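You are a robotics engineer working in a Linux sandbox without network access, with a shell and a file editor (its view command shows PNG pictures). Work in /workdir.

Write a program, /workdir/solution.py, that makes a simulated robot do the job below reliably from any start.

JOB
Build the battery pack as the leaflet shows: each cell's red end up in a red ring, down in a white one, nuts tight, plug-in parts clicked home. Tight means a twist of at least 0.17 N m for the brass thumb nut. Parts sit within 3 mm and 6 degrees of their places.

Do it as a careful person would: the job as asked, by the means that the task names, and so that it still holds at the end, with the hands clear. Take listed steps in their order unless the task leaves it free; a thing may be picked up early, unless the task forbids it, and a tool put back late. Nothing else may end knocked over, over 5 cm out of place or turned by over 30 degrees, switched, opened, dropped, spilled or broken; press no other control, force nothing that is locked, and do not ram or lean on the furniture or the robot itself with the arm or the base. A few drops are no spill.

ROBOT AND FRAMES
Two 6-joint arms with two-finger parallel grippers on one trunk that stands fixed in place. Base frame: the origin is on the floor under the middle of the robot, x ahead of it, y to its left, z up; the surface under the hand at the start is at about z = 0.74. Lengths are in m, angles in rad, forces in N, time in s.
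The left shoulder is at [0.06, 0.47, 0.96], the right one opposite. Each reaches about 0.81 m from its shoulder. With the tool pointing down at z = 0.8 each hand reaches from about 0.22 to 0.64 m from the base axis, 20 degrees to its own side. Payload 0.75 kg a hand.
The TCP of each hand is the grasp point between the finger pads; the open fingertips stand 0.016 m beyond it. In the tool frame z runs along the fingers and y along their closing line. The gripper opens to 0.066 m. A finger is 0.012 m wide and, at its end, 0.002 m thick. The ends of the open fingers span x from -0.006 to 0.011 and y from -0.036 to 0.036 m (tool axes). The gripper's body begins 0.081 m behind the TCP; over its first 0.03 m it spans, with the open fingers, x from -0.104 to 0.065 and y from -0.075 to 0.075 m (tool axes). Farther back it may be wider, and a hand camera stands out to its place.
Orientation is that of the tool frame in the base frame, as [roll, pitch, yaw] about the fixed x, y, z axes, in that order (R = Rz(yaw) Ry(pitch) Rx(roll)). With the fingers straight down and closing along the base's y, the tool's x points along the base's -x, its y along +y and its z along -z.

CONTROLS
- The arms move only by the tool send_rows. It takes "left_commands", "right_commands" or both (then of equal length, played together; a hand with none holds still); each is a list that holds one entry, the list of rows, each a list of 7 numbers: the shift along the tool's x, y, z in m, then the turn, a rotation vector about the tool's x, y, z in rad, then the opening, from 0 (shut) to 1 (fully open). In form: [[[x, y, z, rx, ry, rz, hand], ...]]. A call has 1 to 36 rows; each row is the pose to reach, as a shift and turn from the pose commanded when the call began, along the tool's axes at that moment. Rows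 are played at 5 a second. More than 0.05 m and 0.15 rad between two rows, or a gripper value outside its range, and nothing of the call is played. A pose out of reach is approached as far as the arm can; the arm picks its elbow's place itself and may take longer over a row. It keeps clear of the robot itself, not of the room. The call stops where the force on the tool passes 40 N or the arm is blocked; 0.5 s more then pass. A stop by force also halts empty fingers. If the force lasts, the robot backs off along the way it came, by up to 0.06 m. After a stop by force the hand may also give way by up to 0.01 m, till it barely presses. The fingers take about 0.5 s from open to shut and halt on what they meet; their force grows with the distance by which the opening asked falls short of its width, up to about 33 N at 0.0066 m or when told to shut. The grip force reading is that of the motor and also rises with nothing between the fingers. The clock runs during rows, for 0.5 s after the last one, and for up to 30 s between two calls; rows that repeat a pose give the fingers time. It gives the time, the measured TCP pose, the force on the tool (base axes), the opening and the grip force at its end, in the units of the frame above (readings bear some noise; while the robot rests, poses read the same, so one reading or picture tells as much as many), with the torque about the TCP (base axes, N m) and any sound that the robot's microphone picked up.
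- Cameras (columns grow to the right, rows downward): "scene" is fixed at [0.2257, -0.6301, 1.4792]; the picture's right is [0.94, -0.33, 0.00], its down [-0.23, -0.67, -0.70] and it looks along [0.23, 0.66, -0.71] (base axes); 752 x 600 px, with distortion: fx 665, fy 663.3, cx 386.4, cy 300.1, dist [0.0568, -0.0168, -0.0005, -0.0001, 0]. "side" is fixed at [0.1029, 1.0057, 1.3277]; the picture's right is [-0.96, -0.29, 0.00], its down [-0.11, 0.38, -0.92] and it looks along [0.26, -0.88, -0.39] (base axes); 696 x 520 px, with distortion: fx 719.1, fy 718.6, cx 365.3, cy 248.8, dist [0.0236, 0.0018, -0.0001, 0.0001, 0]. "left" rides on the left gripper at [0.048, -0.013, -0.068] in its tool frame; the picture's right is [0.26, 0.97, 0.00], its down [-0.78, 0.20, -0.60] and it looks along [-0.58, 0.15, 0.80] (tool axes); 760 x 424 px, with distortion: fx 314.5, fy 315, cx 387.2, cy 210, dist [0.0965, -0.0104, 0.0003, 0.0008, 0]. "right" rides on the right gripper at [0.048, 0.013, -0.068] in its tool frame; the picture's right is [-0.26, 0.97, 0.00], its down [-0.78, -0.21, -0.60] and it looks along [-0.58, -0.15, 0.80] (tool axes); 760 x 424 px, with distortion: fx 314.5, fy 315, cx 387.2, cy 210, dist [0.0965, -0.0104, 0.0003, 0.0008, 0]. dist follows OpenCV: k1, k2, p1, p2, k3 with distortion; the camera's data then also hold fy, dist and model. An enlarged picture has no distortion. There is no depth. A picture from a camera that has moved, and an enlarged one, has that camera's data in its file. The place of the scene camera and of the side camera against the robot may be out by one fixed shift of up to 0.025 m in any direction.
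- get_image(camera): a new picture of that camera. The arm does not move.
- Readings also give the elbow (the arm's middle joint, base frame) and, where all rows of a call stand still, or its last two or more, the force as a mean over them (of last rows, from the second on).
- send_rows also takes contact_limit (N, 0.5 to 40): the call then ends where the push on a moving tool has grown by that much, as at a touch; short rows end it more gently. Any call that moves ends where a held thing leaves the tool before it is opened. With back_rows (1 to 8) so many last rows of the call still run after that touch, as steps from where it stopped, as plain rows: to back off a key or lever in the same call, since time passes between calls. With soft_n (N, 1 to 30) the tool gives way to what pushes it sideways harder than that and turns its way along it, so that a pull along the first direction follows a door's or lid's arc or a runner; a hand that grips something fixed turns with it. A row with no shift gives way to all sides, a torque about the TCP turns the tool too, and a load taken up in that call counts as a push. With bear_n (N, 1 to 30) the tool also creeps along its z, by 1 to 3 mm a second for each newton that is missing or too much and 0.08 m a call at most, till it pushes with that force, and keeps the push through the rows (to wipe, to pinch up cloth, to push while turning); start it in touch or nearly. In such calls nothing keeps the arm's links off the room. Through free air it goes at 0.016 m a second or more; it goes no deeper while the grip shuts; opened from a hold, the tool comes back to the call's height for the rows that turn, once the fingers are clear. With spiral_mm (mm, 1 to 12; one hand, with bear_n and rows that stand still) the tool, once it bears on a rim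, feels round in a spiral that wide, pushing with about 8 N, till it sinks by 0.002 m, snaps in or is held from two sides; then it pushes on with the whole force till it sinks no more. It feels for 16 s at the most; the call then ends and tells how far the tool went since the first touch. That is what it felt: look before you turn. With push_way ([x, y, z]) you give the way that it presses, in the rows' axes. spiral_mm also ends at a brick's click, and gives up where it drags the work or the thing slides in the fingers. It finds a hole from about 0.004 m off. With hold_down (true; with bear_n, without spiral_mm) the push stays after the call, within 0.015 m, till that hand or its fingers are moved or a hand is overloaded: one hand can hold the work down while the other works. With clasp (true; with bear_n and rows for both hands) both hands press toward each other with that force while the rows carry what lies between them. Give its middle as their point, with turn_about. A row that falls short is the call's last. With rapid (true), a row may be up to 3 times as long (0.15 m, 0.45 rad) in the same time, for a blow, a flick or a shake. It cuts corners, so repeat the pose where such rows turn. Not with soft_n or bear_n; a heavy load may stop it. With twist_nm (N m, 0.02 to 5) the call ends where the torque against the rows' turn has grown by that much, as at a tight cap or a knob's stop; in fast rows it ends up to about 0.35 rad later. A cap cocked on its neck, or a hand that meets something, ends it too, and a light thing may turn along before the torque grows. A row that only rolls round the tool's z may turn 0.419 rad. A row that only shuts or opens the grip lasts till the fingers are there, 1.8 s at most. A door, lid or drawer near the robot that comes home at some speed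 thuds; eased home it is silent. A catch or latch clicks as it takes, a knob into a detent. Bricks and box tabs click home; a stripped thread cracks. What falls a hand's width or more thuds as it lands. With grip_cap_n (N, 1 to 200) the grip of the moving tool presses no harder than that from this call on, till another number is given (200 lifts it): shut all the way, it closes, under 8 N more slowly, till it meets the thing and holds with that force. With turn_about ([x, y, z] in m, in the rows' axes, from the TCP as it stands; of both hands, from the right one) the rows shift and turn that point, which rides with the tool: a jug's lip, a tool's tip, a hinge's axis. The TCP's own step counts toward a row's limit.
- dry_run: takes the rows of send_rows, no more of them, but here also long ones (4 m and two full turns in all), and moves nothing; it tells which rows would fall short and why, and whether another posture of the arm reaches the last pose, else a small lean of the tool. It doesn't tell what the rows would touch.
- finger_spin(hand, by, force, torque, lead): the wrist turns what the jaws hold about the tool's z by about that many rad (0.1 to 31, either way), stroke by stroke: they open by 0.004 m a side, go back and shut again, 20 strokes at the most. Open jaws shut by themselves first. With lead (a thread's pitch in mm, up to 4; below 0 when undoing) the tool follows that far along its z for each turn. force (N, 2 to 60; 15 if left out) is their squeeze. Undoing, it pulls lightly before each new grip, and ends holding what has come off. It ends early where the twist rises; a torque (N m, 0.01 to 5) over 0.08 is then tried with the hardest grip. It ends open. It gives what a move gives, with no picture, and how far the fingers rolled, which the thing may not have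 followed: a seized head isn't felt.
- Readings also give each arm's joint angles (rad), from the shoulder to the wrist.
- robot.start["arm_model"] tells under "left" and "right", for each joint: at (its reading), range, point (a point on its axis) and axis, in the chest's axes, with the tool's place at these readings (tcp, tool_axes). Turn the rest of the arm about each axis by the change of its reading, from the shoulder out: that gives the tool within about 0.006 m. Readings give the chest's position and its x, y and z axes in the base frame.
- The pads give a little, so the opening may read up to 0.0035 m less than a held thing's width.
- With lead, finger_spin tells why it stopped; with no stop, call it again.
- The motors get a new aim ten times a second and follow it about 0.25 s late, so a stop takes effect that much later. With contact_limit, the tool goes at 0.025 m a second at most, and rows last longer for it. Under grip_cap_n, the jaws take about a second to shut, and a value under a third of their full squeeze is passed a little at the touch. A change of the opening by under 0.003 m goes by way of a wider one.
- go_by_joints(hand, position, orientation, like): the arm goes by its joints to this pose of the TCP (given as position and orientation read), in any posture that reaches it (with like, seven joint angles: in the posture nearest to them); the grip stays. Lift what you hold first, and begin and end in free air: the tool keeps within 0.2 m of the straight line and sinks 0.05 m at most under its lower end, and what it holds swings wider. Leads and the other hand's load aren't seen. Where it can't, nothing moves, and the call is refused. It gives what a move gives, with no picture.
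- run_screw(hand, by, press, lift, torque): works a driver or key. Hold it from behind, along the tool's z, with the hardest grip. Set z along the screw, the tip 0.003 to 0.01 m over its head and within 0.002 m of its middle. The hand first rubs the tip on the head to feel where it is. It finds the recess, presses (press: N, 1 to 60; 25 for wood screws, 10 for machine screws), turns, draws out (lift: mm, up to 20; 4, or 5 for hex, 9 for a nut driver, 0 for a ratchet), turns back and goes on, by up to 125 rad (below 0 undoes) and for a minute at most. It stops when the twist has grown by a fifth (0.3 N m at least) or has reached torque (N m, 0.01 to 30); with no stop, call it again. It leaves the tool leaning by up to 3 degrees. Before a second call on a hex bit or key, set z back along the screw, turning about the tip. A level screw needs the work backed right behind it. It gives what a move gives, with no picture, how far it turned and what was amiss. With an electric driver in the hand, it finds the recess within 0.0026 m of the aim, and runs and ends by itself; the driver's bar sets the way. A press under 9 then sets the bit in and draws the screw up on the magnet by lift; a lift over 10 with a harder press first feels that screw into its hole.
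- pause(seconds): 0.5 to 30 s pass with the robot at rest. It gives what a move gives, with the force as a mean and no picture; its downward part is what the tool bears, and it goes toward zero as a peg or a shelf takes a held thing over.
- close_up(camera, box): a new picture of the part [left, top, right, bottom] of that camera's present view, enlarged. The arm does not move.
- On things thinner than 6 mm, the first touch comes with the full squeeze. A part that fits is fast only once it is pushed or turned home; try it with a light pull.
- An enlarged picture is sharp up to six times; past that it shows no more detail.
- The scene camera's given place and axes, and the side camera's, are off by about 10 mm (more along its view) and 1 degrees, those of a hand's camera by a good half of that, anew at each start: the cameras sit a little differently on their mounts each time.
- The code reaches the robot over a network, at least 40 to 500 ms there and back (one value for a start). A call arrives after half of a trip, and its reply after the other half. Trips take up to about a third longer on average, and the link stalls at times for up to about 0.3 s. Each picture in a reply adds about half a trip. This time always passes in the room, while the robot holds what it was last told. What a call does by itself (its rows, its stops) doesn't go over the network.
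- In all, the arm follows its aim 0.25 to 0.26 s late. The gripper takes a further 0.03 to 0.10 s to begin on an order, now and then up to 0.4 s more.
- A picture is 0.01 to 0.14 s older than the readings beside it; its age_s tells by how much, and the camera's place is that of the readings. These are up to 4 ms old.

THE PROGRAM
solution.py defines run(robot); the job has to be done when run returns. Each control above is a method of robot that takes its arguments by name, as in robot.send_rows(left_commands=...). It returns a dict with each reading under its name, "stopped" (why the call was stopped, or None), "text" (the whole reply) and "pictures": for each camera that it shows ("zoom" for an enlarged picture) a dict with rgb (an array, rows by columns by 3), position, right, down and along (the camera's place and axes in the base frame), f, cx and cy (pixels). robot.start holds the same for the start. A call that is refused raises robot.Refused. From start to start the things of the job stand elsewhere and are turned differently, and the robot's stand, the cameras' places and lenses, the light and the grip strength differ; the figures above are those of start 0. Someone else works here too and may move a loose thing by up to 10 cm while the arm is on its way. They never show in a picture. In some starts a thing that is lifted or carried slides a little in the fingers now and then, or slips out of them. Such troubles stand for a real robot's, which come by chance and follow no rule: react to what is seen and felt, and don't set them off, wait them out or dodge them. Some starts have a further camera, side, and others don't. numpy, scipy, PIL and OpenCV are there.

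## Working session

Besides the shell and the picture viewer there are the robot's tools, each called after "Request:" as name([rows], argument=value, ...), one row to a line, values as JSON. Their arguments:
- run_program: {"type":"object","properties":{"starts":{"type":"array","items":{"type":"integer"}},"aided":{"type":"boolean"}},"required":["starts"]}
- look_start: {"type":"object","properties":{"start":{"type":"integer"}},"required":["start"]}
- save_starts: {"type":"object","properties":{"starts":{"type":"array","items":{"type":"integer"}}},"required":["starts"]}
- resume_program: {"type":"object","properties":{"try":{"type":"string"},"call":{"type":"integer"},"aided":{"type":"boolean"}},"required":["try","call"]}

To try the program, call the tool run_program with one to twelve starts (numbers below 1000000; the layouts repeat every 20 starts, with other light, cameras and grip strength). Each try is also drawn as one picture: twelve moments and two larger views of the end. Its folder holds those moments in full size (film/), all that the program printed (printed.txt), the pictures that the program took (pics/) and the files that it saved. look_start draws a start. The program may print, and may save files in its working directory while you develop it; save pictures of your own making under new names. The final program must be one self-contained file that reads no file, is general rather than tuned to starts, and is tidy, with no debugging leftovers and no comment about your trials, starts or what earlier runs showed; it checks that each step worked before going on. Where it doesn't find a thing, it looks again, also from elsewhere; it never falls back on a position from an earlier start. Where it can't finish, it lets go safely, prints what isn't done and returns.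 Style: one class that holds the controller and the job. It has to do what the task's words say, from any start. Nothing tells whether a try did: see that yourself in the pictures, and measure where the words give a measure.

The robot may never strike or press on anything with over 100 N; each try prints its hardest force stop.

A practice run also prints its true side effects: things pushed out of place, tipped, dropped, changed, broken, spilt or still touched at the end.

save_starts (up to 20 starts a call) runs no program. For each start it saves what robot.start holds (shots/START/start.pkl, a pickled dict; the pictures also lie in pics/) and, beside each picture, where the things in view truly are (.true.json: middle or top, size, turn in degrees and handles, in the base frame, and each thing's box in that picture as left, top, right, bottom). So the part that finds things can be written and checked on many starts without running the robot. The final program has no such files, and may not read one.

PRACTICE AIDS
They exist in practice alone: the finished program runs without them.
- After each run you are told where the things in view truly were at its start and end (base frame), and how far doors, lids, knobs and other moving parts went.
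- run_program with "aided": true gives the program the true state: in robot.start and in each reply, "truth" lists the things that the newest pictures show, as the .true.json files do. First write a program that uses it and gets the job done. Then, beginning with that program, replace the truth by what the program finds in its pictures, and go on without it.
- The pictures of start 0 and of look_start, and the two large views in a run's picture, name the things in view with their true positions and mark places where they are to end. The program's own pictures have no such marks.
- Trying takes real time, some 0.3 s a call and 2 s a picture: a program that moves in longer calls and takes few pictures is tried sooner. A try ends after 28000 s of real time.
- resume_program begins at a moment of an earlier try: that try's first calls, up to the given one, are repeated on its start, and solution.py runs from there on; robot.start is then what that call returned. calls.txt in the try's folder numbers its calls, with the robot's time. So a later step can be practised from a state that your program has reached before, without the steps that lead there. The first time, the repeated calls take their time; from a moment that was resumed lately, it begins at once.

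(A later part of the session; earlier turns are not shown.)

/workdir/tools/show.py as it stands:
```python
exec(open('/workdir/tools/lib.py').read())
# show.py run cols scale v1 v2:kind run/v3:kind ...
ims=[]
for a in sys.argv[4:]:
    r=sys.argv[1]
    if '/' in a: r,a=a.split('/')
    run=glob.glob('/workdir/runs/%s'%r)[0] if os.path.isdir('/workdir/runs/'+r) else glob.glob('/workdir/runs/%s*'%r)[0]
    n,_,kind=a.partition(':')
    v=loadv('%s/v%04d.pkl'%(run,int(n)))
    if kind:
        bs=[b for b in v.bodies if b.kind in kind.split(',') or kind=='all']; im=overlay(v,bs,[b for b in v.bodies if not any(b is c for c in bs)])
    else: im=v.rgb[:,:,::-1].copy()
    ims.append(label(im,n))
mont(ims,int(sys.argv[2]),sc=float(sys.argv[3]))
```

```bash
cd /workdir; python3 tools/show.py 032_start25 3 0.7 715:all 718:all 723:all 726:all 729:all 032_start31/672:all 032_start26/710:all 032_start28/877:all 032_start23/860:all; for r in 26:710 28:877 31:672 23:860; do n=${r#*:}; echo == $r; awk -v n=$n '$1>=n-12 && $1<=n' runs/032_start${r%:*}/log.txt | grep -v "base v\|fit v" | cut -c1-180; done
```

```text
== 26:710
698 t1445 pack v0698 0.62 62 [ 0.3 -0.3  0.4 -0.3 -0.  -0.1] [0.1 0.  0.1 0.1 0.1 0.1]
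698 t1445 REGRIP height -0.13 miss [-1.1  0.4  0.7] holder [496.3 -42.7] -92.6 sag [  5.4 -17.1 -12.   -1.7  -1.4   4.8]
700 t1450 REPLY send_rows stopped in row 5 (left hand): the torque grew by the amount asked; the commanded pose is now the measured one | ['stopped in row 5 (left hand): the torque
700 t1450 STROKE [ -0.9   0.6  -0.5  -0.4  -0.1 -28.3] [-5.6, 6.5, -0.1] [-0.25, -0.1, -0.23] 33.0 {'twist_nm': 0.26} stopped in row 5 (left hand): the torque grew by the amount as
702 t1454 tighten left -0.19 36.0 -2.6
705 t1464 pack v0705 0.81 287 [-1.7 -0.3  0.4 -0.2  0.2  0.1] [0.  0.1 0.1 0.1 0.1 0.1]
706 t1468   step left 18.86 [ 0.3  0.7 14.  -0.   0.5  0.2] [1.3, -0.7, 3.6]
707 t1469   step left 7.68 [-1.1  0.   5.9 -0.1  0.4 -0.2] [0.8, -0.7, 3.7]
708 t1471   step left 5.87 [-0.9 -0.3 -1.1  0.2  0.4 -0.2] [-4.1, 3.2, 2.6]
710 t1474 pack v0710 0.13 15 [ 2.8 -2.5 -1.5 -0.1 -0.2  0.4] [0.7 0.2 0.4 0.3 0.3 0.2]
710 t1474 TROUBLE the pack is not where it was
== 28:877
867 t1819 pack v0867 0.74 45 [-0.   0.  -0.9 -0.9 -0.3  0.4] [0.1 0.1 0.1 0.2 0.1 0.2]
867 t1819 REGRIP height 0.08 miss [ 0.5 -0.8 -0.2] holder [492.1 -27.1] -79.48 sag [ -2.  -14.7 -16.7  -3.1   9.3   8.7]
869 t1826 STROKE [ -0.6  -2.1  -0.3   0.2  -0.2 -91.1] [-9.7, 6.8, 0.9] [-0.01, -0.31, 0.13] 23.0 {'twist_nm': 0.22} None
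872 t1832 pack v0872 0.74 50 [-0.2  0.  -1.3 -0.9 -0.3  0.3] [0.1 0.1 0.1 0.2 0.1 0.2]
872 t1832 REGRIP height -0.01 miss [-0.3  0.2 -0.7] holder [492.4 -27. ] -79.13 sag [ -1.8 -19.5  -9.    0.6   2.    1.3]
874 t1838 STROKE [ -0.8  -1.9   0.1   0.2  -0.5 -90.3] [-9.1, 6.0, 0.5] [0.0, -0.28, 0.06] 23.1 {'twist_nm': 0.22} None
877 t1844 pack v0877 0.3 17 [-3.7 -1.7  2.3 -0.3 -0.2 -0. ] [0.4 0.2 0.5 0.3 0.3 0.3]
877 t1844 TROUBLE the pack is not where it was
== 31:672
661 t1248 STROKE [ -0.3  -0.4  -0.4   0.5  -0.1 -90.6] [-11.1, 8.9, 0.9] [-0.05, -0.4, 0.12] 20.6 {'twist_nm': 0.26} None
664 t1254 pack v0664 0.58 75 [-1.   0.3  0.2 -0.3 -0.3  0.5] [0.1 0.  0.1 0.1 0.1 0.1]
664 t1254 REGRIP height -0.0 miss [1.4 1.5 0.5] holder [503.  -43.5] -81.42 sag [  0.9 -18.5  -6.6  -2.   -1.    2.8]
667 t1262 pack v0667 0.53 72 [-0.2  0.2  0.3 -0.2 -0.2  0.1] [0.2 0.  0.1 0.1 0.1 0.1]
667 t1262 REGRIP height -0.1 miss [ 0.1 -0.8 -0.4] holder [503.  -43.3] -81.3 sag [ -2.9 -17.   -9.4   5.1   1.2  -5.9]
669 t1270 STROKE [  0.4   0.6  -0.4   0.2   0.4 -89.5] [0.3, 1.4, 1.7] [0.19, 0.07, 0.02] 21.2 {'twist_nm': 0.26} None
672 t1275 pack v0672 0.19 25 [-0.6 -0.5  1.2 -0.2 -0.   0.1] [0.3 0.1 0.3 0.3 0.2 0.2]
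672 t1275 TROUBLE the pack is not where it was
== 23:860
850 t1640 pack v0850 0.45 39 [ 0.6  1.4 -2.1 -1.2 -0.3  1. ] [0.2 0.1 0.2 0.2 0.2 0.2]
850 t1640 REGRIP height 0.04 miss [0.7 0.6 2.4] holder [501.4 -34.6] -77.88 sag [  0.4 -18.   -9.8   0.3  -1.3   7.1]
853 t1648 pack v0853 0.45 38 [ 0.2 -0.1 -2.  -0.6 -0.2  0.5] [0.2 0.1 0.2 0.2 0.2 0.2]
853 t1648 REGRIP height 0.01 miss [ 0.7 -0.2  0.5] holder [502.2 -34.5] -77.38 sag [ -2.3 -14.2 -15.2   4.3   6.2   3.1]
855 t1652 REPLY send_rows stopped in row 7 (left hand): the torque grew by the amount asked; the commanded pose is now the measured one | ['stops so far: 1, the hardest at 40 N', '
855 t1652 STROKE [ -1.    0.7  -0.7  -0.3   0.3 -28.8] [-6.1, 6.6, -2.2] [-0.18, -0.03, -0.1] 32.7 {'twist_nm': 0.175} stopped in row 7 (left hand): the torque grew by the amount a
857 t1656 tighten left 0.28 24.0 -2.38
860 t1663 pack v0860 0.36 74 [-2.3  1.1  2.1 -0.2  0.1 -0.7] [0.1 0.2 0.3 0.2 0.1 0.2]
860 t1663 TROUBLE the pack is not where it was
```

View /workdir/v/m.png

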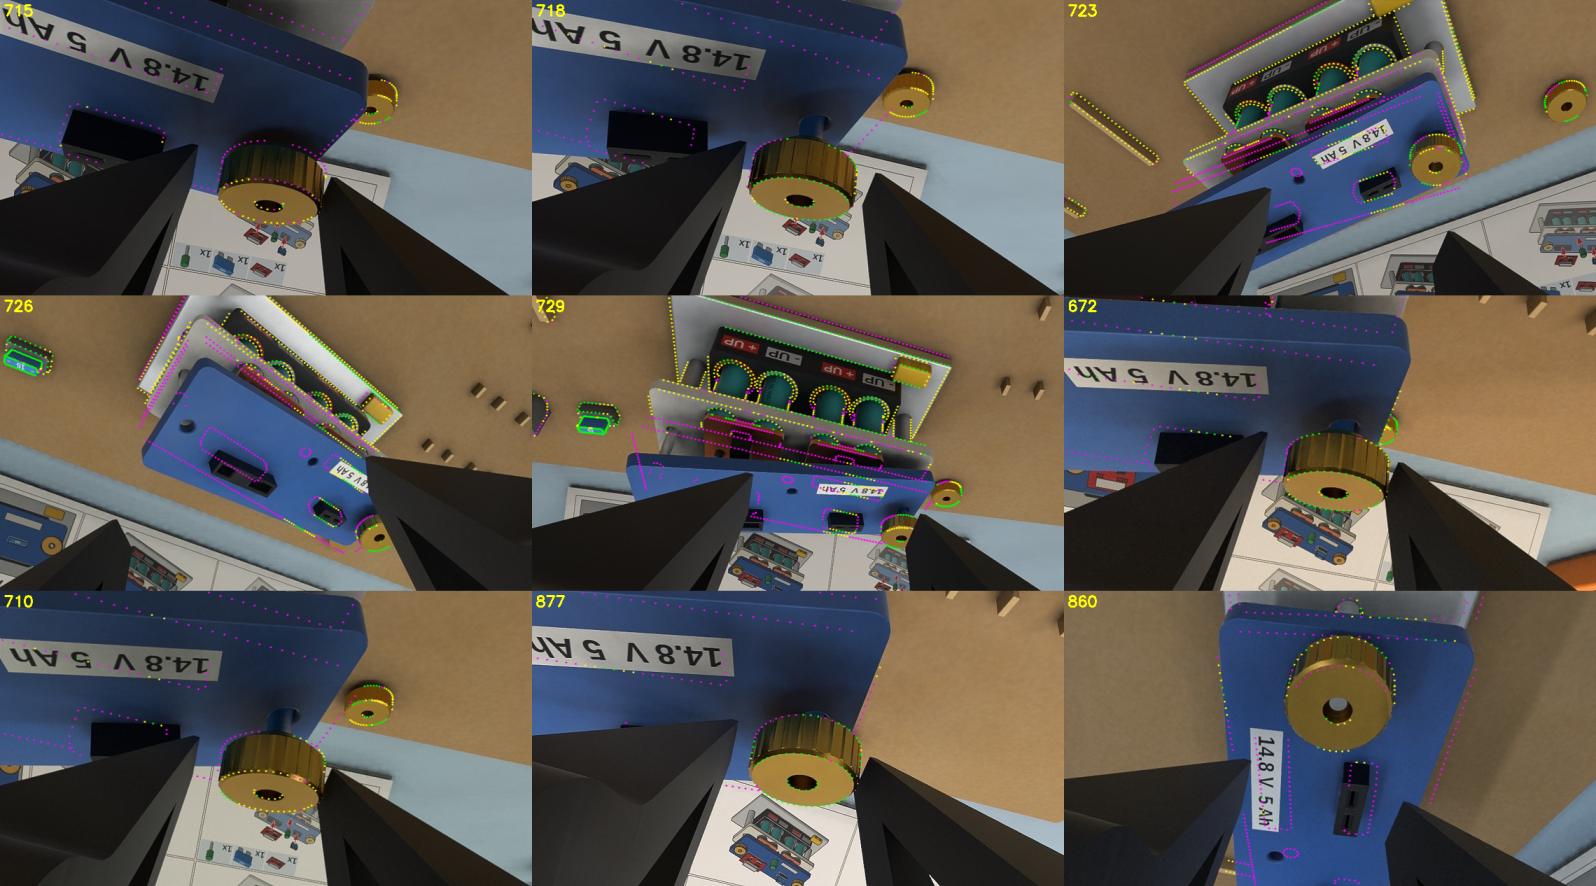

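```bash
cd /workdir; for r in 21:497 27:475 32:471 26:449; do n=${r#*:}; echo == $r; awk -v n=$n '$1>=n-22 && $1<=n+8' runs/032_start${r%:*}/log.txt | grep -v "base v" | cut -c1-150; done
```

```text
== 21:497
475 t892 fit v0475 plate 0.5 70 [-0.   0.   0.  -0.   0.  -0.2] [0.  0.1 0.  0.2 0.2 0.3]
475 t892 grip [ 7.  -0.2  2.9] [-37.9   0.4 -42.9]
475 t892 pack v0475 0.49 94 [ 0.1 -0.6  0.2  0.  -0.  -0. ] [0.  0.1 0.1 0.2 0.1 0. ]
476 t895   step left 5.02 [ 0.3  1.   2.5  0.3  0.3 -0.3] [-2.3, 2.2, 0.9]
477 t896   step left 2.5 [ 0.8  0.9  0.7  0.3  0.1 -0.3] [-0.9, 0.7, 2.3]
477 t896 entry
478 t897   step left 2.58 [ 0.3 -1.5  3.2 -0.2  0.1  0.1] [4.2, -2.8, 3.0]
479 t899   step left 2.5 [-0.6 -1.3  2.3 -0.2  0.2 -0.2] [-0.5, -0.1, 2.0]
480 t900   step left 2.26 [-1.6  0.5 -3.3 -0.   0.4 -0.4] [2.8, -2.6, 2.1]
481 t901   step left 3.0 [-0.4 -0.4  2.7 -0.1  0.2  0. ] [2.1, -3.1, 4.0]
482 t903   step left 2.66 [-0.  -1.1  2.7 -0.3  0.1  0.1] [-0.5, 0.0, 6.2]
483 t904   step left 2.69 [ 0.  -1.4  2.5 -0.5  0.1  0.3] [5.6, -4.3, 10.7]
486 t908 pack v0486 0.72 238 [ 0.6 -0.6 -0.6 -0.2  0.  -0.2] [0.1 0.2 0.2 0.1 0.1 0.1]
486 t908 fit v0486 plate 0.84 100 [ 0.6  0.2  0.5 -0.2 -0.3  0.4] [0.  0.1 0.1 0.1 0.2 0.2]
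486 t908 CHECKPOINT seat10 time 908.0 real 1272 cpu 77
486 t908 SEAT cover [ 0.  0. 90.] 1.0
486 t908 hold cover right 0.42 59.0 36.0 180.0 [0.  0.  4.5]
488 t915 fit v0488 cover 0.93 244 [-0.1  0.2 -0.3 -0.   0.3  0. ] [0.  0.2 0.1 0.1 0.2 0.1]
489 t917   step right 20.87 [-2.7 -0.6 15.  -0.2  0.1 -0. ] [-2.5, -0.3, 2.8]
490 t918   step right 8.25 [ 1.4  0.9  9.9  0.2 -0.4 -0.3] [-6.2, -1.2, 3.6]
491 t919   step right 6.0 [ 0.6  0.6  3.   0.  -0.1 -0. ] [-6.0, -1.8, 2.8]
492 t921   step right 3.03 [-0.   0.9  0.6  0.1 -0.1  0.2] [-4.6, 0.2, 3.0]
493 t922 gripped cover 58.2
497 t932 fit v0497 cover 0.86 230 [ 0.1  0.7  0.9  0.1 -0.1 -0.2] [0.  0.1 0.  0.1 0.1 0.1]
497 t932 grip [ 2.4 -0.1 -1.6] [-33.7   0.1 -46.4]
497 t932 pack v0497 0.93 13 [-0.1  0.8  0.6  0.  -0.   0. ] [1.  0.9 0.7 0.3 0.3 0.3]
497 t932 TROUBLE the pack is not where it was
501 t942 fit v0501 holder 0.65 670 [-0.   0.8  0.  -0.   0.   0.2] [0.1 0.1 0.  0.  0.  0.1]
501 t942 SEAT cover [ 0.  0. 90.] 1.0
504 t955 fit v0504 cover 0.84 224 [-0.  -0.2  0.  -0.  -0.   0. ] [0.  0.1 0.  0.1 0.1 0.1]
504 t955 grip [ 2.6 -0.1 -1.7] [-33.7   0.1 -46.3]
504 t955 pack v0504 0.9 40 [ 0.3 -0.3  0.3  0.1 -0.2  0. ] [0.6 0.5 0.4 0.2 0.3 0.3]
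== 27:475
453 t879   step right 2.83 [ 0.7 -0.3  3.5 -0.2 -0.   0.2] [3.2, 3.5, 2.6]
454 t880   step right 2.5 [ 0.8 -0.1  0.9 -0.  -0.1  0.1] [2.0, 1.8, 3.4]
454 t880 entry
455 t882   step right 2.68 [ 0.7 -0.1  3.1 -0.1 -0.1 -0. ] [1.3, 1.3, 3.1]
456 t883   step right 2.5 [ 0.3 -0.9 -1.1 -0.1 -0.2 -0. ] [2.5, 2.7, 0.8]
457 t884   step right 3.26 [-0.3  0.   3.6  0.1  0.1 -0. ] [0.3, 0.4, 2.2]
458 t886   step right 3.0 [ 0.1  0.9  2.8  0.4 -0.   0.1] [-0.3, -0.3, 5.8]
459 t887   step right 2.78 [ 1.5  1.6  2.9  0.4 -0.4  0.2] [-6.5, -5.5, 6.7]
462 t891 pack v0462 0.82 309 [-0.   0.2 -0.4 -0.2  0.   0.1] [0.1 0.1 0.1 0.1 0.2 0.1]
462 t891 fit v0462 plate 0.77 151 [-0.8 -0.1  1.   0.8 -1.7 -0.6] [0.1 0.1 0.2 0.2 0.3 0.1]
462 t891 CHECKPOINT seat9 time 891.0 real 1219 cpu 75
462 t891 SEAT plate [30.  0. 13.] 1.0
462 t891 hold plate left -0.27 41.3 42.0 180.0 [ 0.  0. 11.]
464 t897 fit v0464 plate 0.73 104 [-0.1 -0.5  1.   0.4 -0.2 -0.1] [0.  0.1 0.1 0.3 0.2 0.2]
465 t900   step left 18.29 [-1.2 -0.2 12.  -0.2  0.5 -0. ] [-1.5, 0.6, 3.6]
466 t901   step left 6.63 [ 0.2 -0.2  6.2  0.2 -0.3 -0.2] [2.2, 0.4, 2.7]
467 t902   step left 6.0 [-1.3 -0.4 -0.5  0.1 -0.  -0.1] [-3.0, 0.6, 4.0]
468 t904 gripped plate 41.0
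472 t913 fit v0472 plate 0.5 74 [ 0.   0.   0.2 -1.3  0.3 -0.5] [0.1 0.1 0.  0.2 0.2 0.3]
472 t913 grip [ 7.3 -0.   2.7] [-37.2   0.4 -43.5]
472 t913 pack v0472 0.63 207 [-0.1  0.4  0.3 -0.2 -0.2 -0.1] [0.1 0.2 0.1 0.1 0.1 0.1]
473 t916   step left 10.0 [-0.6  2.6  2.   0.4  0.7  0. ] [-9.0, 7.7, 1.4]
474 t918   step left 2.02 [ 2.   1.3  1.   0.2 -0.   0.1] [-3.8, 4.8, 1.6]
475 t918 fit v0475 plate 0.46 66 [ 0.   0.7  0.1  1.6 -0.3  0.4] [0.1 0.1 0.1 0.2 0.2 0.3]
475 t918 grip [8.  0.1 1.9] [-38.4   0.1 -42.5]
475 t918 pack v0475 0.4 99 [-0.1 -0.4  0.5  0.2  0.   0.1] [0.  0.1 0.1 0.2 0.1 0.1]
475 t918 TROUBLE the pack is not where it was
480 t930 fit v0480 holder 0.74 626 [ 0.1 -0.6 -0.   0.  -0.  -0.2] [0.1 0.1 0.  0.  0.  0.1]
480 t930 SEAT plate [30.  0. 13.] 1.0
483 t943 fit v0483 plate 0.47 71 [-0.1 -0.6 -0.4 -0.7 -0.1  0.1] [0.1 0.1 0.  0.2 0.2 0.3]
483 t943 grip [ 7.7 -0.   2.7] [-37.9   0.  -42.9]
483 t943 pack v0483 0.45 139 [-0.1  0.3  0.7  0.1  0.   0.2] [0.1 0.1 0.1 0.1 0.1 0.1]
== 32:471
449 t927   step left 2.5 [-0.7  1.2  1.6 -0.7 -0.2  0.2] [-3.6, 3.0, -0.5]
450 t928   step left 2.0 [ 0.2  0.2 -2.1 -0.8 -0.4  0.8] [-5.5, 4.9, -1.4]
450 t928 entry
451 t930   step left 2.0 [ 0.3 -0.8  4.8 -0.5 -1.1  0.5] [-9.4, 8.2, 0.1]
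452 t931   step left 2.66 [ 0.1 -1.   4.  -0.5 -0.9  0.3] [-13.1, 10.8, 1.5]
453 t932   step left 2.5 [-0.6 -1.2  2.5 -1.  -0.6  0.3] [4.3, -3.7, 2.0]
454 t934   step left 2.5 [-0.2 -0.6  2.  -0.9 -0.6  0.4] [-5.7, 6.4, 2.7]
455 t935   step left 2.03 [ 0.   0.6 -1.2 -0.5 -0.6  0.4] [-12.7, 9.9, 1.2]
456 t937   step left 3.2 [ 0.5  0.1  2.3 -0.4 -0.4  0.4] [-13.7, 11.1, 3.2]
457 t938   step left 2.29 [ 0.6 -0.3  2.4 -0.5 -0.5  0.3] [2.4, -2.0, 2.6]
458 t940   step left 2.39 [ 1.2 -1.4  2.  -1.3 -0.   0.9] [10.7, -8.2, 3.6]
461 t944 pack v0461 0.87 61 [ 0.4 -0.7 -0.2 -0.3 -0.2  0.1] [0.1 0.3 0.3 0.1 0.1 0.2]
461 t944 fit v0461 plate 0.85 71 [-0.7  0.8  0.7  0.6 -0.2  0.6] [0.  0.1 0.1 0.5 0.1 0.2]
461 t944 CHECKPOINT seat10 time 944.1 real 1252 cpu 63
461 t944 SEAT cover [ 0.  0. 90.] 1.0
461 t944 hold cover right 0.47 59.0 33.0 180.0 [0.  0.  4.5]
463 t950 fit v0463 cover 0.94 215 [-0.4 -0.4  0.3 -0.1  0.3 -0. ] [0.  0.1 0.1 0.1 0.2 0.1]
464 t953   step right 21.01 [-1.3 -0.2 16.3  0.  -0.2  0. ] [1.9, 0.4, 2.8]
465 t954   step right 8.97 [-2.6 -0.7  6.7 -0.1  0.1 -0. ] [-1.1, -0.3, 2.9]
466 t956   step right 6.0 [-2.1 -1.4  0.8 -0.3  0.1 -0.3] [-4.9, -2.0, 3.8]
467 t958 gripped cover 58.2
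471 t968 fit v0471 cover 0.9 230 [ 0.   1.5  3.   0.2 -0.1  0.2] [0.  0.1 0.  0.1 0.1 0.1]
471 t968 grip [ 1.3 -0.1  0. ] [-31.    0.1 -48.2]
471 t968 pack v0471 1.0 13 [-0.8  1.5  0.1 -0.  -0.   0. ] [1.  0.8 0.7 0.3 0.3 0.3]
471 t968 TROUBLE the pack is not where it was
475 t978 fit v0475 holder 0.74 717 [-0.3  1.6 -0.   0.  -0.   0.1] [0.1 0.1 0.  0.  0.  0.1]
475 t978 SEAT cover [ 0.  0. 90.] 1.0
478 t992 fit v0478 cover 0.93 236 [ 0.  -0.1 -0.  -0.  -0.  -0. ] [0.  0.1 0.  0.1 0.1 0.1]
478 t992 grip [ 1.4 -0.1 -0. ] [-31.    0.1 -48.2]
478 t992 pack v0478 0.77 64 [ 0.2  0.3 -0.1 -0.1  0.1 -0. ] [0.4 0.3 0.3 0.2 0.2 0.2]
== 26:449
428 t875   step right 13.32 [ 0.2  1.2 12.4  0.1  0.4 -0.1] [2.6, 1.9, 3.3]
429 t876   step right 6.81 [-0.3  0.3  4.8 -0.   0.4 -0.3] [0.5, 1.1, 2.8]
430 t878   step right 2.63 [-0.7 -0.8  0.1 -0.1  0.1 -0.2] [4.7, 3.1, 2.9]
430 t878 entry
431 t879   step right 2.5 [-0.4 -0.1  3.5  0.1 -0.1  0.1] [-7.4, -5.7, 3.4]
432 t881   step right 2.5 [-0.3  0.2  0.7  0.2  0.   0.1] [-4.0, -2.9, 2.6]
433 t882   step right 6.0 [ 0.7  0.  35.7  0.1  0.   0.1] [1.8, 1.3, 3.5]
434 t884   step right 6.0 [ 0.8  0.3 29.8  0.2  0.  -0.1] [2.8, 0.4, 2.9]
435 t885   step right 6.0 [ 0.2  0.  23.9 -0.1 -0.3  0.1] [1.4, 1.9, 3.3]
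436 t886   step right 6.0 [ 0.3  0.3 18.4 -0.1 -0.3  0. ] [2.4, 1.7, 2.9]
437 t888   step right 6.0 [ 0.2  0.6 12.5  0.1  0.   0.1] [3.2, 1.9, 3.3]
438 t889   step right 6.0 [ 0.3  0.3  7.4  0.2 -0.1  0.1] [4.4, 3.3, 3.0]
439 t891   step right 4.09 [ 0.2  0.3  4.1  0.1 -0.2  0.1] [3.0, 2.3, 2.8]
440 t892   step right 3.0 [ 0.3  0.3  1.8 -0.  -0.2 -0. ] [-0.1, -1.1, 7.2]
441 t893   step right 2.0 [ 0.6  0.3  1.9  0.2 -0.1 -0.2] [-3.9, -2.8, 8.2]
442 t895   step right 2.0 [ 0.6  0.5  1.9  0.4  0.1 -0.1] [1.4, 0.3, 8.8]
446 t901 pack v0446 0.77 488 [ 0.2 -0.4  0.3 -0.1 -0.1  0.1] [0.1 0.1 0.2 0.1 0.1 0.1]
446 t901 fit v0446 grid 0.94 238 [ 0.6 -0.2 -0.2  0.2 -0.3 -0. ] [0.1 0.1 0.2 0.1 0.1 0.1]
446 t901 CHECKPOINT seat8 time 900.9 real 1208 cpu 66
446 t901 SEAT plate [-30.   0.  13.] 1.0
446 t901 hold plate left -0.21 10.4 42.0 90.0 [  0.  -11.   11.5]
449 t911 fit v0449 plate 0.0 0 [ 0.   1.   0.1  0.   0.  -1.3] [4.  2.2 1.5 0.7 0.7 6.8]
449 t911 TROUBLE the plate is not where it was
453 t920 fit v0453 holder 0.84 846 [-0.2 -0.2 -0.   0.   0.  -0. ] [0.1 0.1 0.  0.  0.  0.1]
455 t924 fit v0455 plate 0.99 163 [-0.2 -1.2 -0.2 -0.   0.  -0.6] [0.4 0.2 0.9 0.5 0.5 0.5]
455 t924 seen plate [520.8 162.8 746.8] -179 [np.float64(0.99)]
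455 t924 SEAT plate [-30.   0.  13.] 1.0
455 t924 hold plate left -0.22 10.4 42.0 270.0 [ 0.  11.  11.5]
457 t928 fit v0457 plate 0.96 170 [ 0.4 -0.3  0.8 -0.1 -0.2 -0.1] [0.1 0.  0.1 0.1 0.2 0.1]
```

```bash
cd /workdir; python3 tools/show.py 032_start21 3 0.7 497:all 504:all 032_start32/471:all 032_start32/478:all 032_start27/475:all 032_start27/485:all; awk '$1>=504 && $1<=800' runs/032_start21/log.txt | grep -E "TROUBLE|REGRIP|SEAT|REPLY|nut started|hold |tighten" | cut -c1-150 | head -70
```

```text
518 t976 SEAT nut [-72.   0.  98.] 1.0
518 t976 hold nut left 0.02 24.0 30.0 300.0 [0.  0.  9.5]
539 t1017 nut started [ 0.3 -0.4  5.9]
541 t1024 tighten left 0.25 33.0 0.74
550 t1042 REGRIP height 5.75 miss [-0.6  0.2 -0.1] holder [509.1 -40.8] -88.93 sag [  1.9 -20.2  -9.7  -1.8  -0.6   6.3]
555 t1052 REGRIP height 5.45 miss [-0.3  0.2 -0. ] holder [509.3 -40.7] -88.95 sag [  2.5 -17.8 -15.2  -4.7   5.8   8.6]
560 t1063 REGRIP height 5.2 miss [-0.7 -0.2  0.9] holder [509.6 -40.6] -89.08 sag [  3.1 -20.2  -6.    0.6  -5.3   2.1]
565 t1074 REGRIP height 4.89 miss [-0.2 -0.1 -0.4] holder [510.2 -40.6] -89.31 sag [  1.5 -20.9  -5.1   0.5  -2.6   1.1]
570 t1085 REGRIP height 4.74 miss [-0.7 -1.2 -0.7] holder [510.1 -40.7] -89.38 sag [  1.4 -14.8 -20.7  -4.6   7.9  12.6]
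575 t1096 REGRIP height 4.37 miss [-1.2  0.3  0.9] holder [511.1 -40.4] -89.59 sag [  1.1 -15.5 -16.8  -1.1   3.9   4.1]
580 t1106 REGRIP height 3.92 miss [-1.4  1.1  1. ] holder [511.6 -40.9] -90.37 sag [  2.  -15.5 -14.5   2.1   4.6   4.8]
585 t1117 REGRIP height 3.89 miss [ 0.3 -1.1  0.1] holder [512.  -41.4] -90.55 sag [  2.1 -21.4  -2.1  -1.2  -8.6   2.4]
590 t1128 REGRIP height 3.65 miss [-1.1  0.9 -0.1] holder [512.4 -41.1] -90.44 sag [  3.  -19.2  -7.2   0.2  -3.1   4.7]
595 t1139 REGRIP height 3.36 miss [-1.2 -0.8 -0.8] holder [512.4 -41.5] -90.55 sag [  2.6 -16.4 -14.9   0.1   3.1   6. ]
600 t1150 REGRIP height 3.17 miss [ 0.3  0.4 -1.1] holder [512.7 -41.2] -90.57 sag [  3.  -21.   -7.5  -5.3   0.1   4.7]
605 t1160 REGRIP height 2.82 miss [-0.4 -0.1 -0.1] holder [512.4 -40.9] -90.75 sag [  1.3 -20.2  -7.2   1.5   0.   -2.5]
610 t1171 REGRIP height 2.66 miss [-1.3 -0.8 -0.3] holder [512.6 -41.2] -90.6 sag [  2.9 -15.6 -19.8  -5.4   7.    7.2]
615 t1181 REGRIP height 2.3 miss [-0.5  0.7  1.6] holder [513.1 -40.5] -90.64 sag [  2.  -13.8 -15.3   4.1   2.6   2.8]
620 t1192 REGRIP height 2.13 miss [-0.9 -0.  -1.3] holder [513.7 -41.2] -90.69 sag [  2.2 -20.   -7.    4.5  -0.8   0.1]
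625 t1203 REGRIP height 1.82 miss [ 0.5 -0.2  0.3] holder [513.9 -41.1] -90.68 sag [  2.  -21.1  -2.    5.   -4.7  -1.2]
630 t1214 REGRIP height 1.64 miss [ 0.1 -0.9 -1.6] holder [513.8 -41.1] -90.64 sag [  3.  -26.2   2.1  -3.3  -8.5   6.9]
635 t1224 REGRIP height 1.47 miss [-0.8  0.  -0.4] holder [513.2 -40.4] -90.18 sag [  2.3 -17.1 -16.3   0.2   4.9   8.1]
640 t1236 REGRIP height 1.13 miss [-0.1  0.1  0.5] holder [513.6 -40.5] -90.15 sag [  2.1 -18.8  -8.8   3.7  -0.8   2.7]
645 t1246 REGRIP height 0.84 miss [-0.5 -0.8 -0.6] holder [513.8 -40.5] -90.27 sag [  2.9 -20.3  -7.9  -1.6  -2.9   1.5]
650 t1258 REGRIP height 0.66 miss [ 0.4 -0.7 -0.7] holder [514.  -40.5] -90.22 sag [  0.5 -14.9 -17.1   4.1   6.3   1.2]
655 t1268 REGRIP height 0.33 miss [-0.5  0.1 -1.4] holder [514.  -40.3] -90.05 sag [  1.3 -23.7  -4.4   0.8  -3.2   0.9]
660 t1279 REGRIP height 0.08 miss [-0.1 -0.4  1.4] holder [514.4 -40.1] -90.07 sag [  2.3 -17.7 -11.5  -1.4  -2.1   6.2]
665 t1290 REGRIP height -0.11 miss [-0.4  0.7 -0.5] holder [514.4 -40.1] -89.9 sag [  1.7 -16.1 -13.2   3.7   2.2   1.8]
670 t1301 REGRIP height -0.06 miss [ 0.4 -0.1 -1.6] holder [514.2 -39.6] -89.55 sag [  1.9 -18.5 -11.3   0.2   0.5   8.5]
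672 t1306 REPLY send_rows stopped in row 10 (left hand): the torque grew by the amount asked; the commanded pose is now the measured one | ['stopped i
674 t1310 tighten left 0.09 33.0 0.45
682 t1327 REGRIP height 0.0 miss [0.6 1.5 1.6] holder [514.  -39.4] -89.35 sag [  0.7 -16.7 -12.2  -1.2   2.7   0.2]
685 t1335 REGRIP height -0.12 miss [-1.5 -0.2 -0.4] holder [514.  -39.8] -89.4 sag [  1.8 -19.2  -7.3   2.3  -4.9  -1.1]
690 t1348 REGRIP height -0.15 miss [ 0.6 -0.2 -0.5] holder [514.3 -39.4] -89.41 sag [  1.2 -17.5 -11.3  -2.6   1.7  -0.4]
692 t1352 REPLY send_rows stopped in row 6 (left hand): the torque grew by the amount asked; the commanded pose is now the measured one | ['stopped in
694 t1356 SEAT nut [72.  0. 98.] 1.0
694 t1356 hold nut left -0.18 24.0 36.0 150.0 [0.  0.  9.5]
714 t1396 hold nut right 0.66 24.0 12.0 315.0 [0.  0.  9.5]
736 t1440 nut started [ 2.3 -0.7  2.9]
739 t1448 TROUBLE the pack is not where it was
743 t1457 SEAT nut [72.  0. 98.] 1.0
755 t1486 nut started [ 2.4 -0.3  3.2]
758 t1493 TROUBLE the pack is not where it was
760 t1498 REPLY send_rows stopped in row 3 (right hand): the force on the tool passed its limit at 40 N (the readings are from after the stop); the co
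760 t1498 TROUBLE the right hand was held up (stopped in row 3 (right hand): the force on the tool passed its limit at 40 N (the readings are from aft
761 t1500 REPLY send_rows None | ['stops so far: 1, the hardest at 40 N']
769 t1530 SEAT nut [72.  0. 98.] 1.0
781 t1561 nut started [2.1 1.  2.9]
784 t1567 TROUBLE the pack is not where it was
786 t1571 REPLY send_rows stopped in row 3 (right hand): the force on the tool passed its limit at 40 N (the readings are from after the stop); the co
786 t1571 TROUBLE the right hand was held up (stopped in row 3 (right hand): the force on the tool passed its limit at 40 N (the readings are from aft
787 t1573 REPLY send_rows None | ['stops so far: 2, the hardest at 40 N']
792 t1586 TROUBLE row 1 steps farther than a row can; nothing moved
793 t1588 TROUBLE row 1 steps farther than a row can; nothing moved
794 t1590 TROUBLE row 1 steps farther than a row can; nothing moved
795 t1592 TROUBLE row 1 steps farther than a row can; nothing moved
796 t1594 TROUBLE row 1 steps farther than a row can; nothing moved
```

View /workdir/v/m.png

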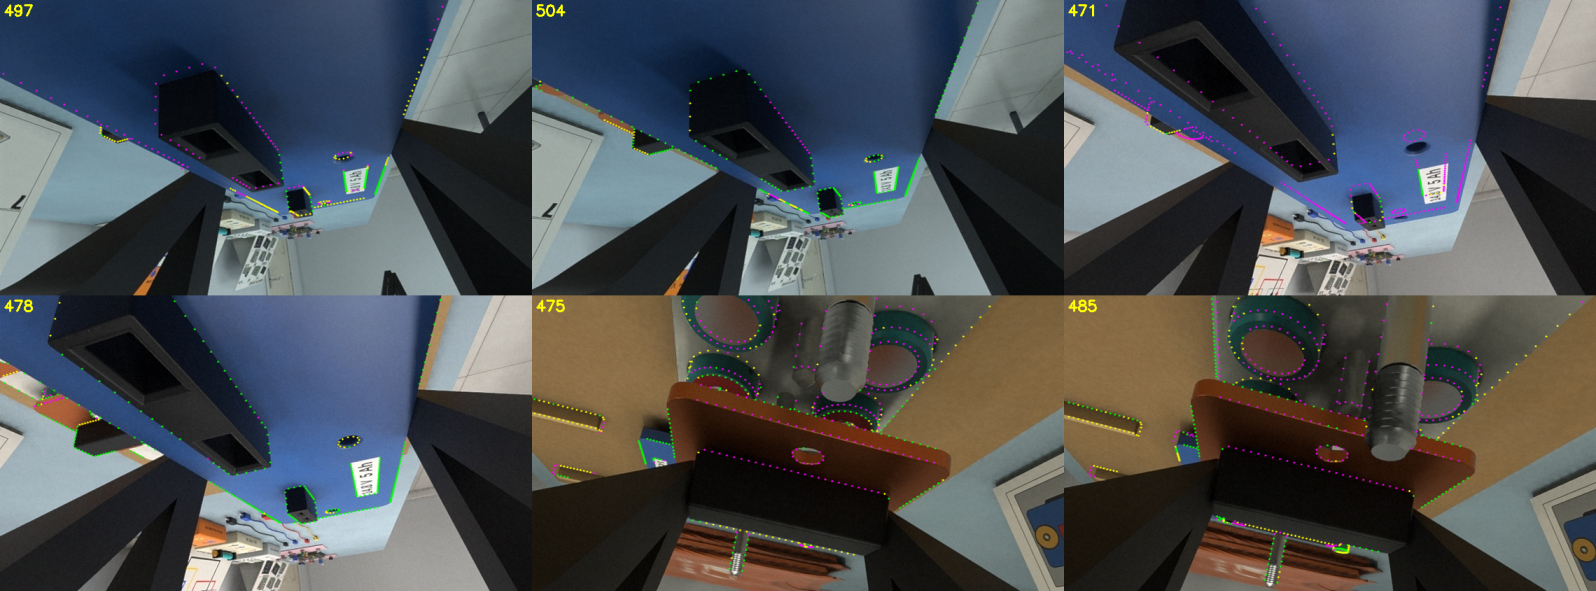

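```bash
cd /workdir; awk '$1>=714 && $1<=745' runs/032_start21/log.txt | cut -c1-150;  ls runs/032_start21/v07*;  python3 tools/show.py 032_start21 3 0.7 724:all 727:all 736:all 739:all 743:all 755:all
```

```text
714 t1396 hold nut right 0.66 24.0 12.0 315.0 [0.  0.  9.5]
717 t1409 fit v0717 nut 0.89 44 [ 2.1 -0.  -0.1  0.4 -0.1  0.2] [0.1 0.1 0.3 0.4 0.4 8. ]
718 t1411   step right 20.01 [-1.4 -0.5 14.8 -0.3  0.2  0.4] [0.4, 0.7, 2.4]
719 t1412   step right 8.15 [-0.4  0.1  7.8 -0.1  0.  -0.2] [0.1, 0.5, 4.9]
720 t1414   step right 6.0 [-0.5 -0.3  1.2 -0.1  0.  -0.2] [-0.4, -1.1, 2.8]
721 t1415   step right 2.0 [-0.9  0.4 -2.1 -0.   0.1  0.4] [-2.2, -2.3, 2.5]
722 t1417 gripped nut 22.4
725 t1422 fit v0725 nut 0.81 42 [ 0.1  0.6  0.8 -0.1 -0.  -0. ] [0.1 0.1 0.2 0.3 0.4 1.5]
725 t1422 grip [1.  0.  2.1] [-11.9   0.1 -56.1]
725 t1422 pack v0725 0.5 137 [-1.5  0.8 -0.8  0.6 -0.5  0.9] [0.1 0.1 0.3 0.1 0.1 0.1]
725 t1422 base v0725 0.77 92 [ 0.1  0.1 -0.1 -0.   0.   0.1] [0.2 0.2 0.2 0.1 0.1 0.1]
726 t1425   step right 10.76 [-1.6  0.8  5.4 -0.3  0.2  0.2] [11.1, 8.5, 0.0]
727 t1426   step right 5.36 [-0.7  0.8  1.9 -0.1 -0.2  0.3] [0.8, 0.6, 2.3]
728 t1428   step right 2.0 [-1.1  0.1 -2.  -0.3  0.3  0.2] [-7.1, -5.2, 0.0]
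729 t1428 fit v0729 nut 0.76 39 [-0.1 -0.2  0.2  0.   0.1  0. ] [0.1 0.2 0.2 0.3 0.4 1.5]
729 t1428 grip [1.2 0.1 1.8] [-11.9  -0.  -56.1]
729 t1428 pack v0729 0.5 167 [ 0.5  0.  -0.7  0.5 -0.3  0.1] [0.1 0.1 0.3 0.1 0.1 0.1]
729 t1428 base v0729 0.78 121 [-0.2  0.2  0.  -0.  -0.1 -0. ] [0.1 0.2 0.2 0.1 0.1 0.1]
730 t1431   step right 5.24 [-0.9 -0.8  5.2 -0.4  0.5 -0.1] [-5.3, -3.2, 1.3]
731 t1432   step right 2.86 [ 2.2  0.8  3.8  0.2 -0.3  0. ] [0.6, 0.4, 3.0]
732 t1434   step right 2.5 [ 0.5  0.1 -0.   0.1  0.2 -0. ] [-0.5, 0.7, 4.0]
732 t1434 entry
733 t1435   step right 2.5 [0.7 0.1 3.9 0.2 0.1 0. ] [5.2, 3.9, 9.8]
734 t1436   step right 2.5 [ 0.7  0.2  3.9  0.4 -0.1 -0.2] [4.4, 3.3, 12.1]
736 t1440 fit v0736 nut 0.68 33 [ 1.1 -0.7 -1.7 -0.6 -3.7  0. ] [0.3 0.2 0.3 0.6 0.4 1.5]
736 t1440 grip [-0.1 -0.3  3.8] [ -8.1  -0.4 -56.7]
736 t1440 pack v0736 0.89 82 [ 0.1 -0.6  1.1 -0.1  0.1 -0.5] [0.1 0.1 0.1 0.2 0.1 0.1]
736 t1440 base v0736 0.0 0 [0. 0. 0. 0. 0. 0.] [0.5 0.5 0.3 0.1 0.1 0.3]
736 t1440 nut started [ 2.3 -0.7  2.9]
739 t1448 fit v0739 nut 0.84 46 [ -0.4  -1.   -0.6 -11.3  -3.3   0.4] [0.1 0.2 0.2 0.3 0.4 1.5]
739 t1448 grip [ 2.7 -0.4  4.1] [-19.1   2.9 -53.9]
739 t1448 pack v0739 0.13 35 [1.7 0.1 1.1 0.1 0.5 1.2] [0.1 1.5 0.2 0.3 0.1 0.2]
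739 t1448 TROUBLE the pack is not where it was
743 t1457 fit v0743 holder 0.62 523 [  1.1 -33.2  -0.    0.   -0.    3.5] [0.1 0.1 0.  0.  0.  0.1]
743 t1457 SEAT nut [72.  0. 98.] 1.0
runs/032_start21/v0706.pkl
runs/032_start21/v0717.pkl
runs/032_start21/v0725.pkl
runs/032_start21/v0729.pkl
runs/032_start21/v0736.pkl
runs/032_start21/v0739.pkl
runs/032_start21/v0743.pkl
runs/032_start21/v0746.pkl
runs/032_start21/v0748.pkl
runs/032_start21/v0755.pkl
runs/032_start21/v0758.pkl
runs/032_start21/v0763.pkl
runs/032_start21/v0767.pkl
runs/032_start21/v0769.pkl
runs/032_start21/v0771.pkl
runs/032_start21/v0773.pkl
runs/032_start21/v0781.pkl
runs/032_start21/v0784.pklTraceback (most recent call last):
  File "/workdir/tools/show.py", line 9, in <module>
    v=loadv('%s/v%04d.pkl'%(run,int(n)))
  File "<string>", line 20, in loadv
FileNotFoundError: [Errno 2] No such file or directory: '/workdir/runs/032_start21/v0724.pkl'
```

View /workdir/v/m.png

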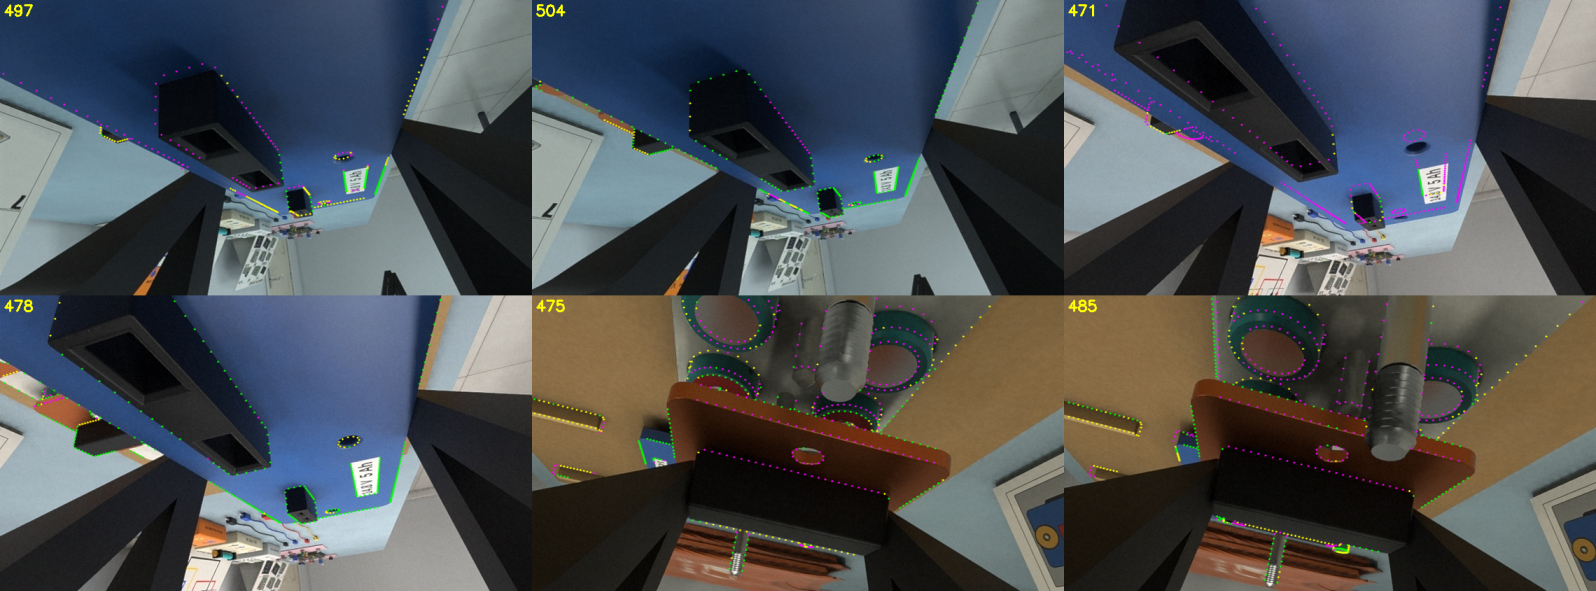

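```bash
cd /workdir; python3 tools/show.py 032_start21 3 0.7 725:all 729:all 736:all 739:all 743:all 755:all
```

```text
(no output)
```

View /workdir/v/m.png

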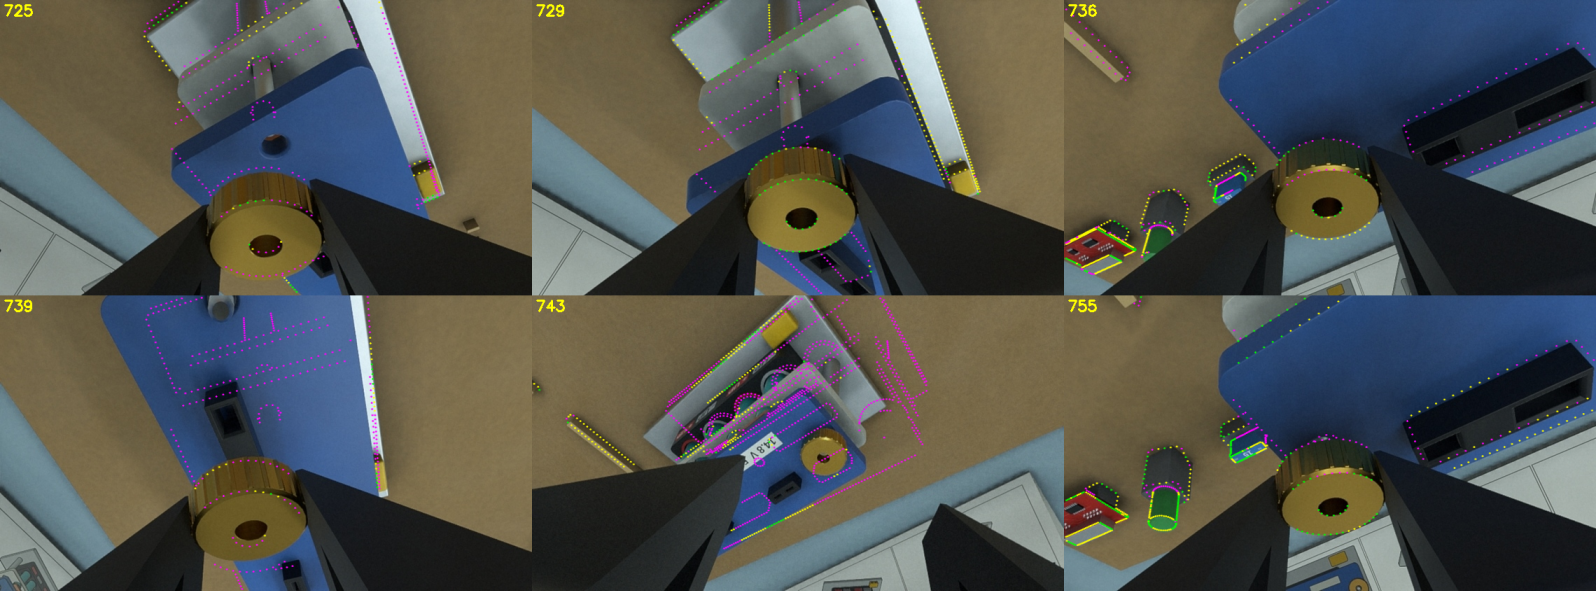

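```bash
cd /workdir; grep -h "nut started" runs/0[12]*/log.txt runs/03*/log.txt | cut -c1-60; for r in 23:59 23:156 25:73 30:189; do n=${r#*:}; echo == $r; awk -v n=$n '$1>=n-6 && $1<=n+10' runs/032_start${r%:*}/log.txt | grep -v "base v" | cut -c1-150; done; python3 tools/show.py 032_start23 3 0.7 59:cell 156:cell 032_start25/73:cell 032_start30/189:cell
```

```text
    self.note("nut started", miss / MM, self.reply[arm.side 
541 t939 nut started [0.1 0.3 6.1]
742 t1374 nut started [-0.2  0.2  4.2]
573 t1204 nut started [-0.5  0.1  6.3]
806 t1802 nut started [1.  0.3 6.5]
539 t1017 nut started [ 0.3 -0.4  5.9]
736 t1440 nut started [ 2.3 -0.7  2.9]
755 t1486 nut started [ 2.4 -0.3  3.2]
781 t1561 nut started [2.1 1.  2.9]
522 t931 nut started [-0.2  0.4  6. ]
662 t1215 nut started [0.6 0.3 5.8]
578 t1089 nut started [-0.4  0.3  6.1]
568 t1139 nut started [-0.5  0.5  5.9]
712 t1428 nut started [0.3 0.5 5.8]
533 t962 nut started [-0.1  0.3  6. ]
514 t1060 nut started [-0.1 -0.2  5.9]
722 t1553 nut started [ 1.3 -0.9  3.2]
742 t1603 nut started [-0.9 -0.2  6.1]
== 23:59
53 t98   step left 6.0 [-1.2  2.  -1.3  0.3  0.4 -0. ] [-3.7, 3.2, 3.2]
54 t99 gripped cell 16.8
55 t102 tilt 30.0
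59 t114 fit v0059 cell 0.44 43 [-0.3  3.3  1.1 -1.2  0.1 -0. ] [0.1 0.3 0.1 0.2 1.7 2.4]
59 t114 fit v0059 cell 0.44 43 [-0.3  3.3  1.1 -1.2  0.1 -0. ] [0.1 0.3 0.1 0.4 6.1 8.6]
59 t114 TROUBLE the cell is not seen in the left hand
63 t125 fit v0063 holder 0.89 815 [ 0.3  0.1 -0.  -0.   0.   0. ] [0.1 0.1 0.  0.  0.  0.1]
63 t125 SEAT cell [-43.   17.   42.8] -1.0
63 t125 tilt 30.0
68 t139 fit v0068 cell 0.57 56 [ 0.   2.1  1.1 -0.8  0.5  0.3] [0.  0.5 0.1 0.2 1.7 2.4]
68 t139 red end 1 -1.0
69 t141   step right 25.0 [  0.8 -18.3   8.4  -0.2  -0.2  -0.1] [-4.7, -5.4, 1.7]
== 23:156
150 t288 gripped cell 16.8
151 t291 tilt 30.0
156 t309 fit v0156 cell 0.45 39 [-1.  -7.3  2.4  4.4 -0.1  0.2] [0.1 0.5 0.1 0.2 2.  2.3]
156 t309 fit v0156 cell 0.45 39 [-1.  -7.3  2.4  4.4 -0.1  0.2] [0.1 0.4 0.1 0.5 6.9 7.9]
156 t309 TROUBLE the cell is not seen in the left hand
160 t320 fit v0160 holder 0.88 889 [ 0.4 -0.   0.  -0.   0.   0. ] [0.1 0.1 0.  0.  0.  0.1]
160 t320 SEAT cell [-43.  -17.   42.8] -1.0
160 t320 tilt 30.0
165 t334 fit v0165 cell 0.46 45 [-0.   1.1  1.3 -1.6  0.6  0.4] [0.1 0.5 0.1 0.2 1.7 2.4]
165 t334 red end 1 -1.0
166 t336   step right 25.0 [  1.5 -18.1   9.4   0.3  -0.2  -0.2] [-5.5, -4.7, 2.6]
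== 25:73
67 t127   step left 2.0 [-1.   1.6 -0.7 -0.2  0.   0. ] [-4.8, 5.5, 2.9]
68 t129 gripped cell 17.2
69 t131 tilt 30.0
73 t143 fit v0073 cell 0.4 40 [ 0.3  6.3 -1.5 -2.4 -0.2 -0.3] [0.1 0.9 0.2 0.4 1.7 2.5]
73 t143 fit v0073 cell 0.39 40 [ 0.3  6.4 -1.5 -2.5 -0.2 -0.3] [0.1 0.9 0.2 0.7 5.8 8.8]
73 t143 TROUBLE the cell is not seen in the left hand
77 t154 fit v0077 holder 0.86 802 [-0.4  0.  -0.  -0.   0.  -0.1] [0.1 0.1 0.  0.  0.  0.1]
77 t154 SEAT cell [-43.   17.   42.8] -1.0
77 t154 tilt 30.0
82 t169 fit v0082 cell 0.54 54 [-0.5  0.1 -0.7  1.  -0.2 -0.1] [0.1 0.6 0.1 0.3 1.8 2.4]
82 t169 red end 1 -1.0
83 t171   step right 25.0 [  1.3 -16.9   9.5  -0.1  -0.5  -0.1] [-4.7, -2.9, 3.3]
== 30:189
183 t387   step left 3.02 [ 2.2 -1.  -0.1 -0.2 -0.2  0.3] [-2.6, 2.7, 2.2]
184 t388 gripped cell 17.0
185 t391 tilt 20.0
189 t403 fit v0189 cell 0.41 34 [ 0.7 -0.5  1.   2.4 -0.9 -0.5] [0.1 0.9 0.4 0.3 1.8 2.4]
189 t403 fit v0189 cell 0.42 34 [ 0.6 -0.7  1.   2.5 -0.8 -0.5] [0.1 0.9 0.4 0.7 6.5 8.3]
189 t403 TROUBLE the cell is not seen in the left hand
193 t414 fit v0193 holder 0.84 783 [-0.3 -0.1 -0.  -0.   0.  -0. ] [0.1 0.1 0.  0.  0.  0.1]
193 t414 SEAT cell [17.  17.  42.8] -1.0
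193 t414 tilt 20.0
198 t429 fit v0198 cell 0.36 31 [ 0.9 -0.9  1.4  2.6 -0.7 -0.4] [0.2 1.1 0.5 0.4 1.9 2.3]
198 t429 fit v0198 cell 0.35 30 [ 0.9 -1.   1.5  2.7 -0.7 -0.4] [0.2 1.1 0.5 0.6 6.5 8.2]
198 t429 TROUBLE the cell is not seen in the left hand
```

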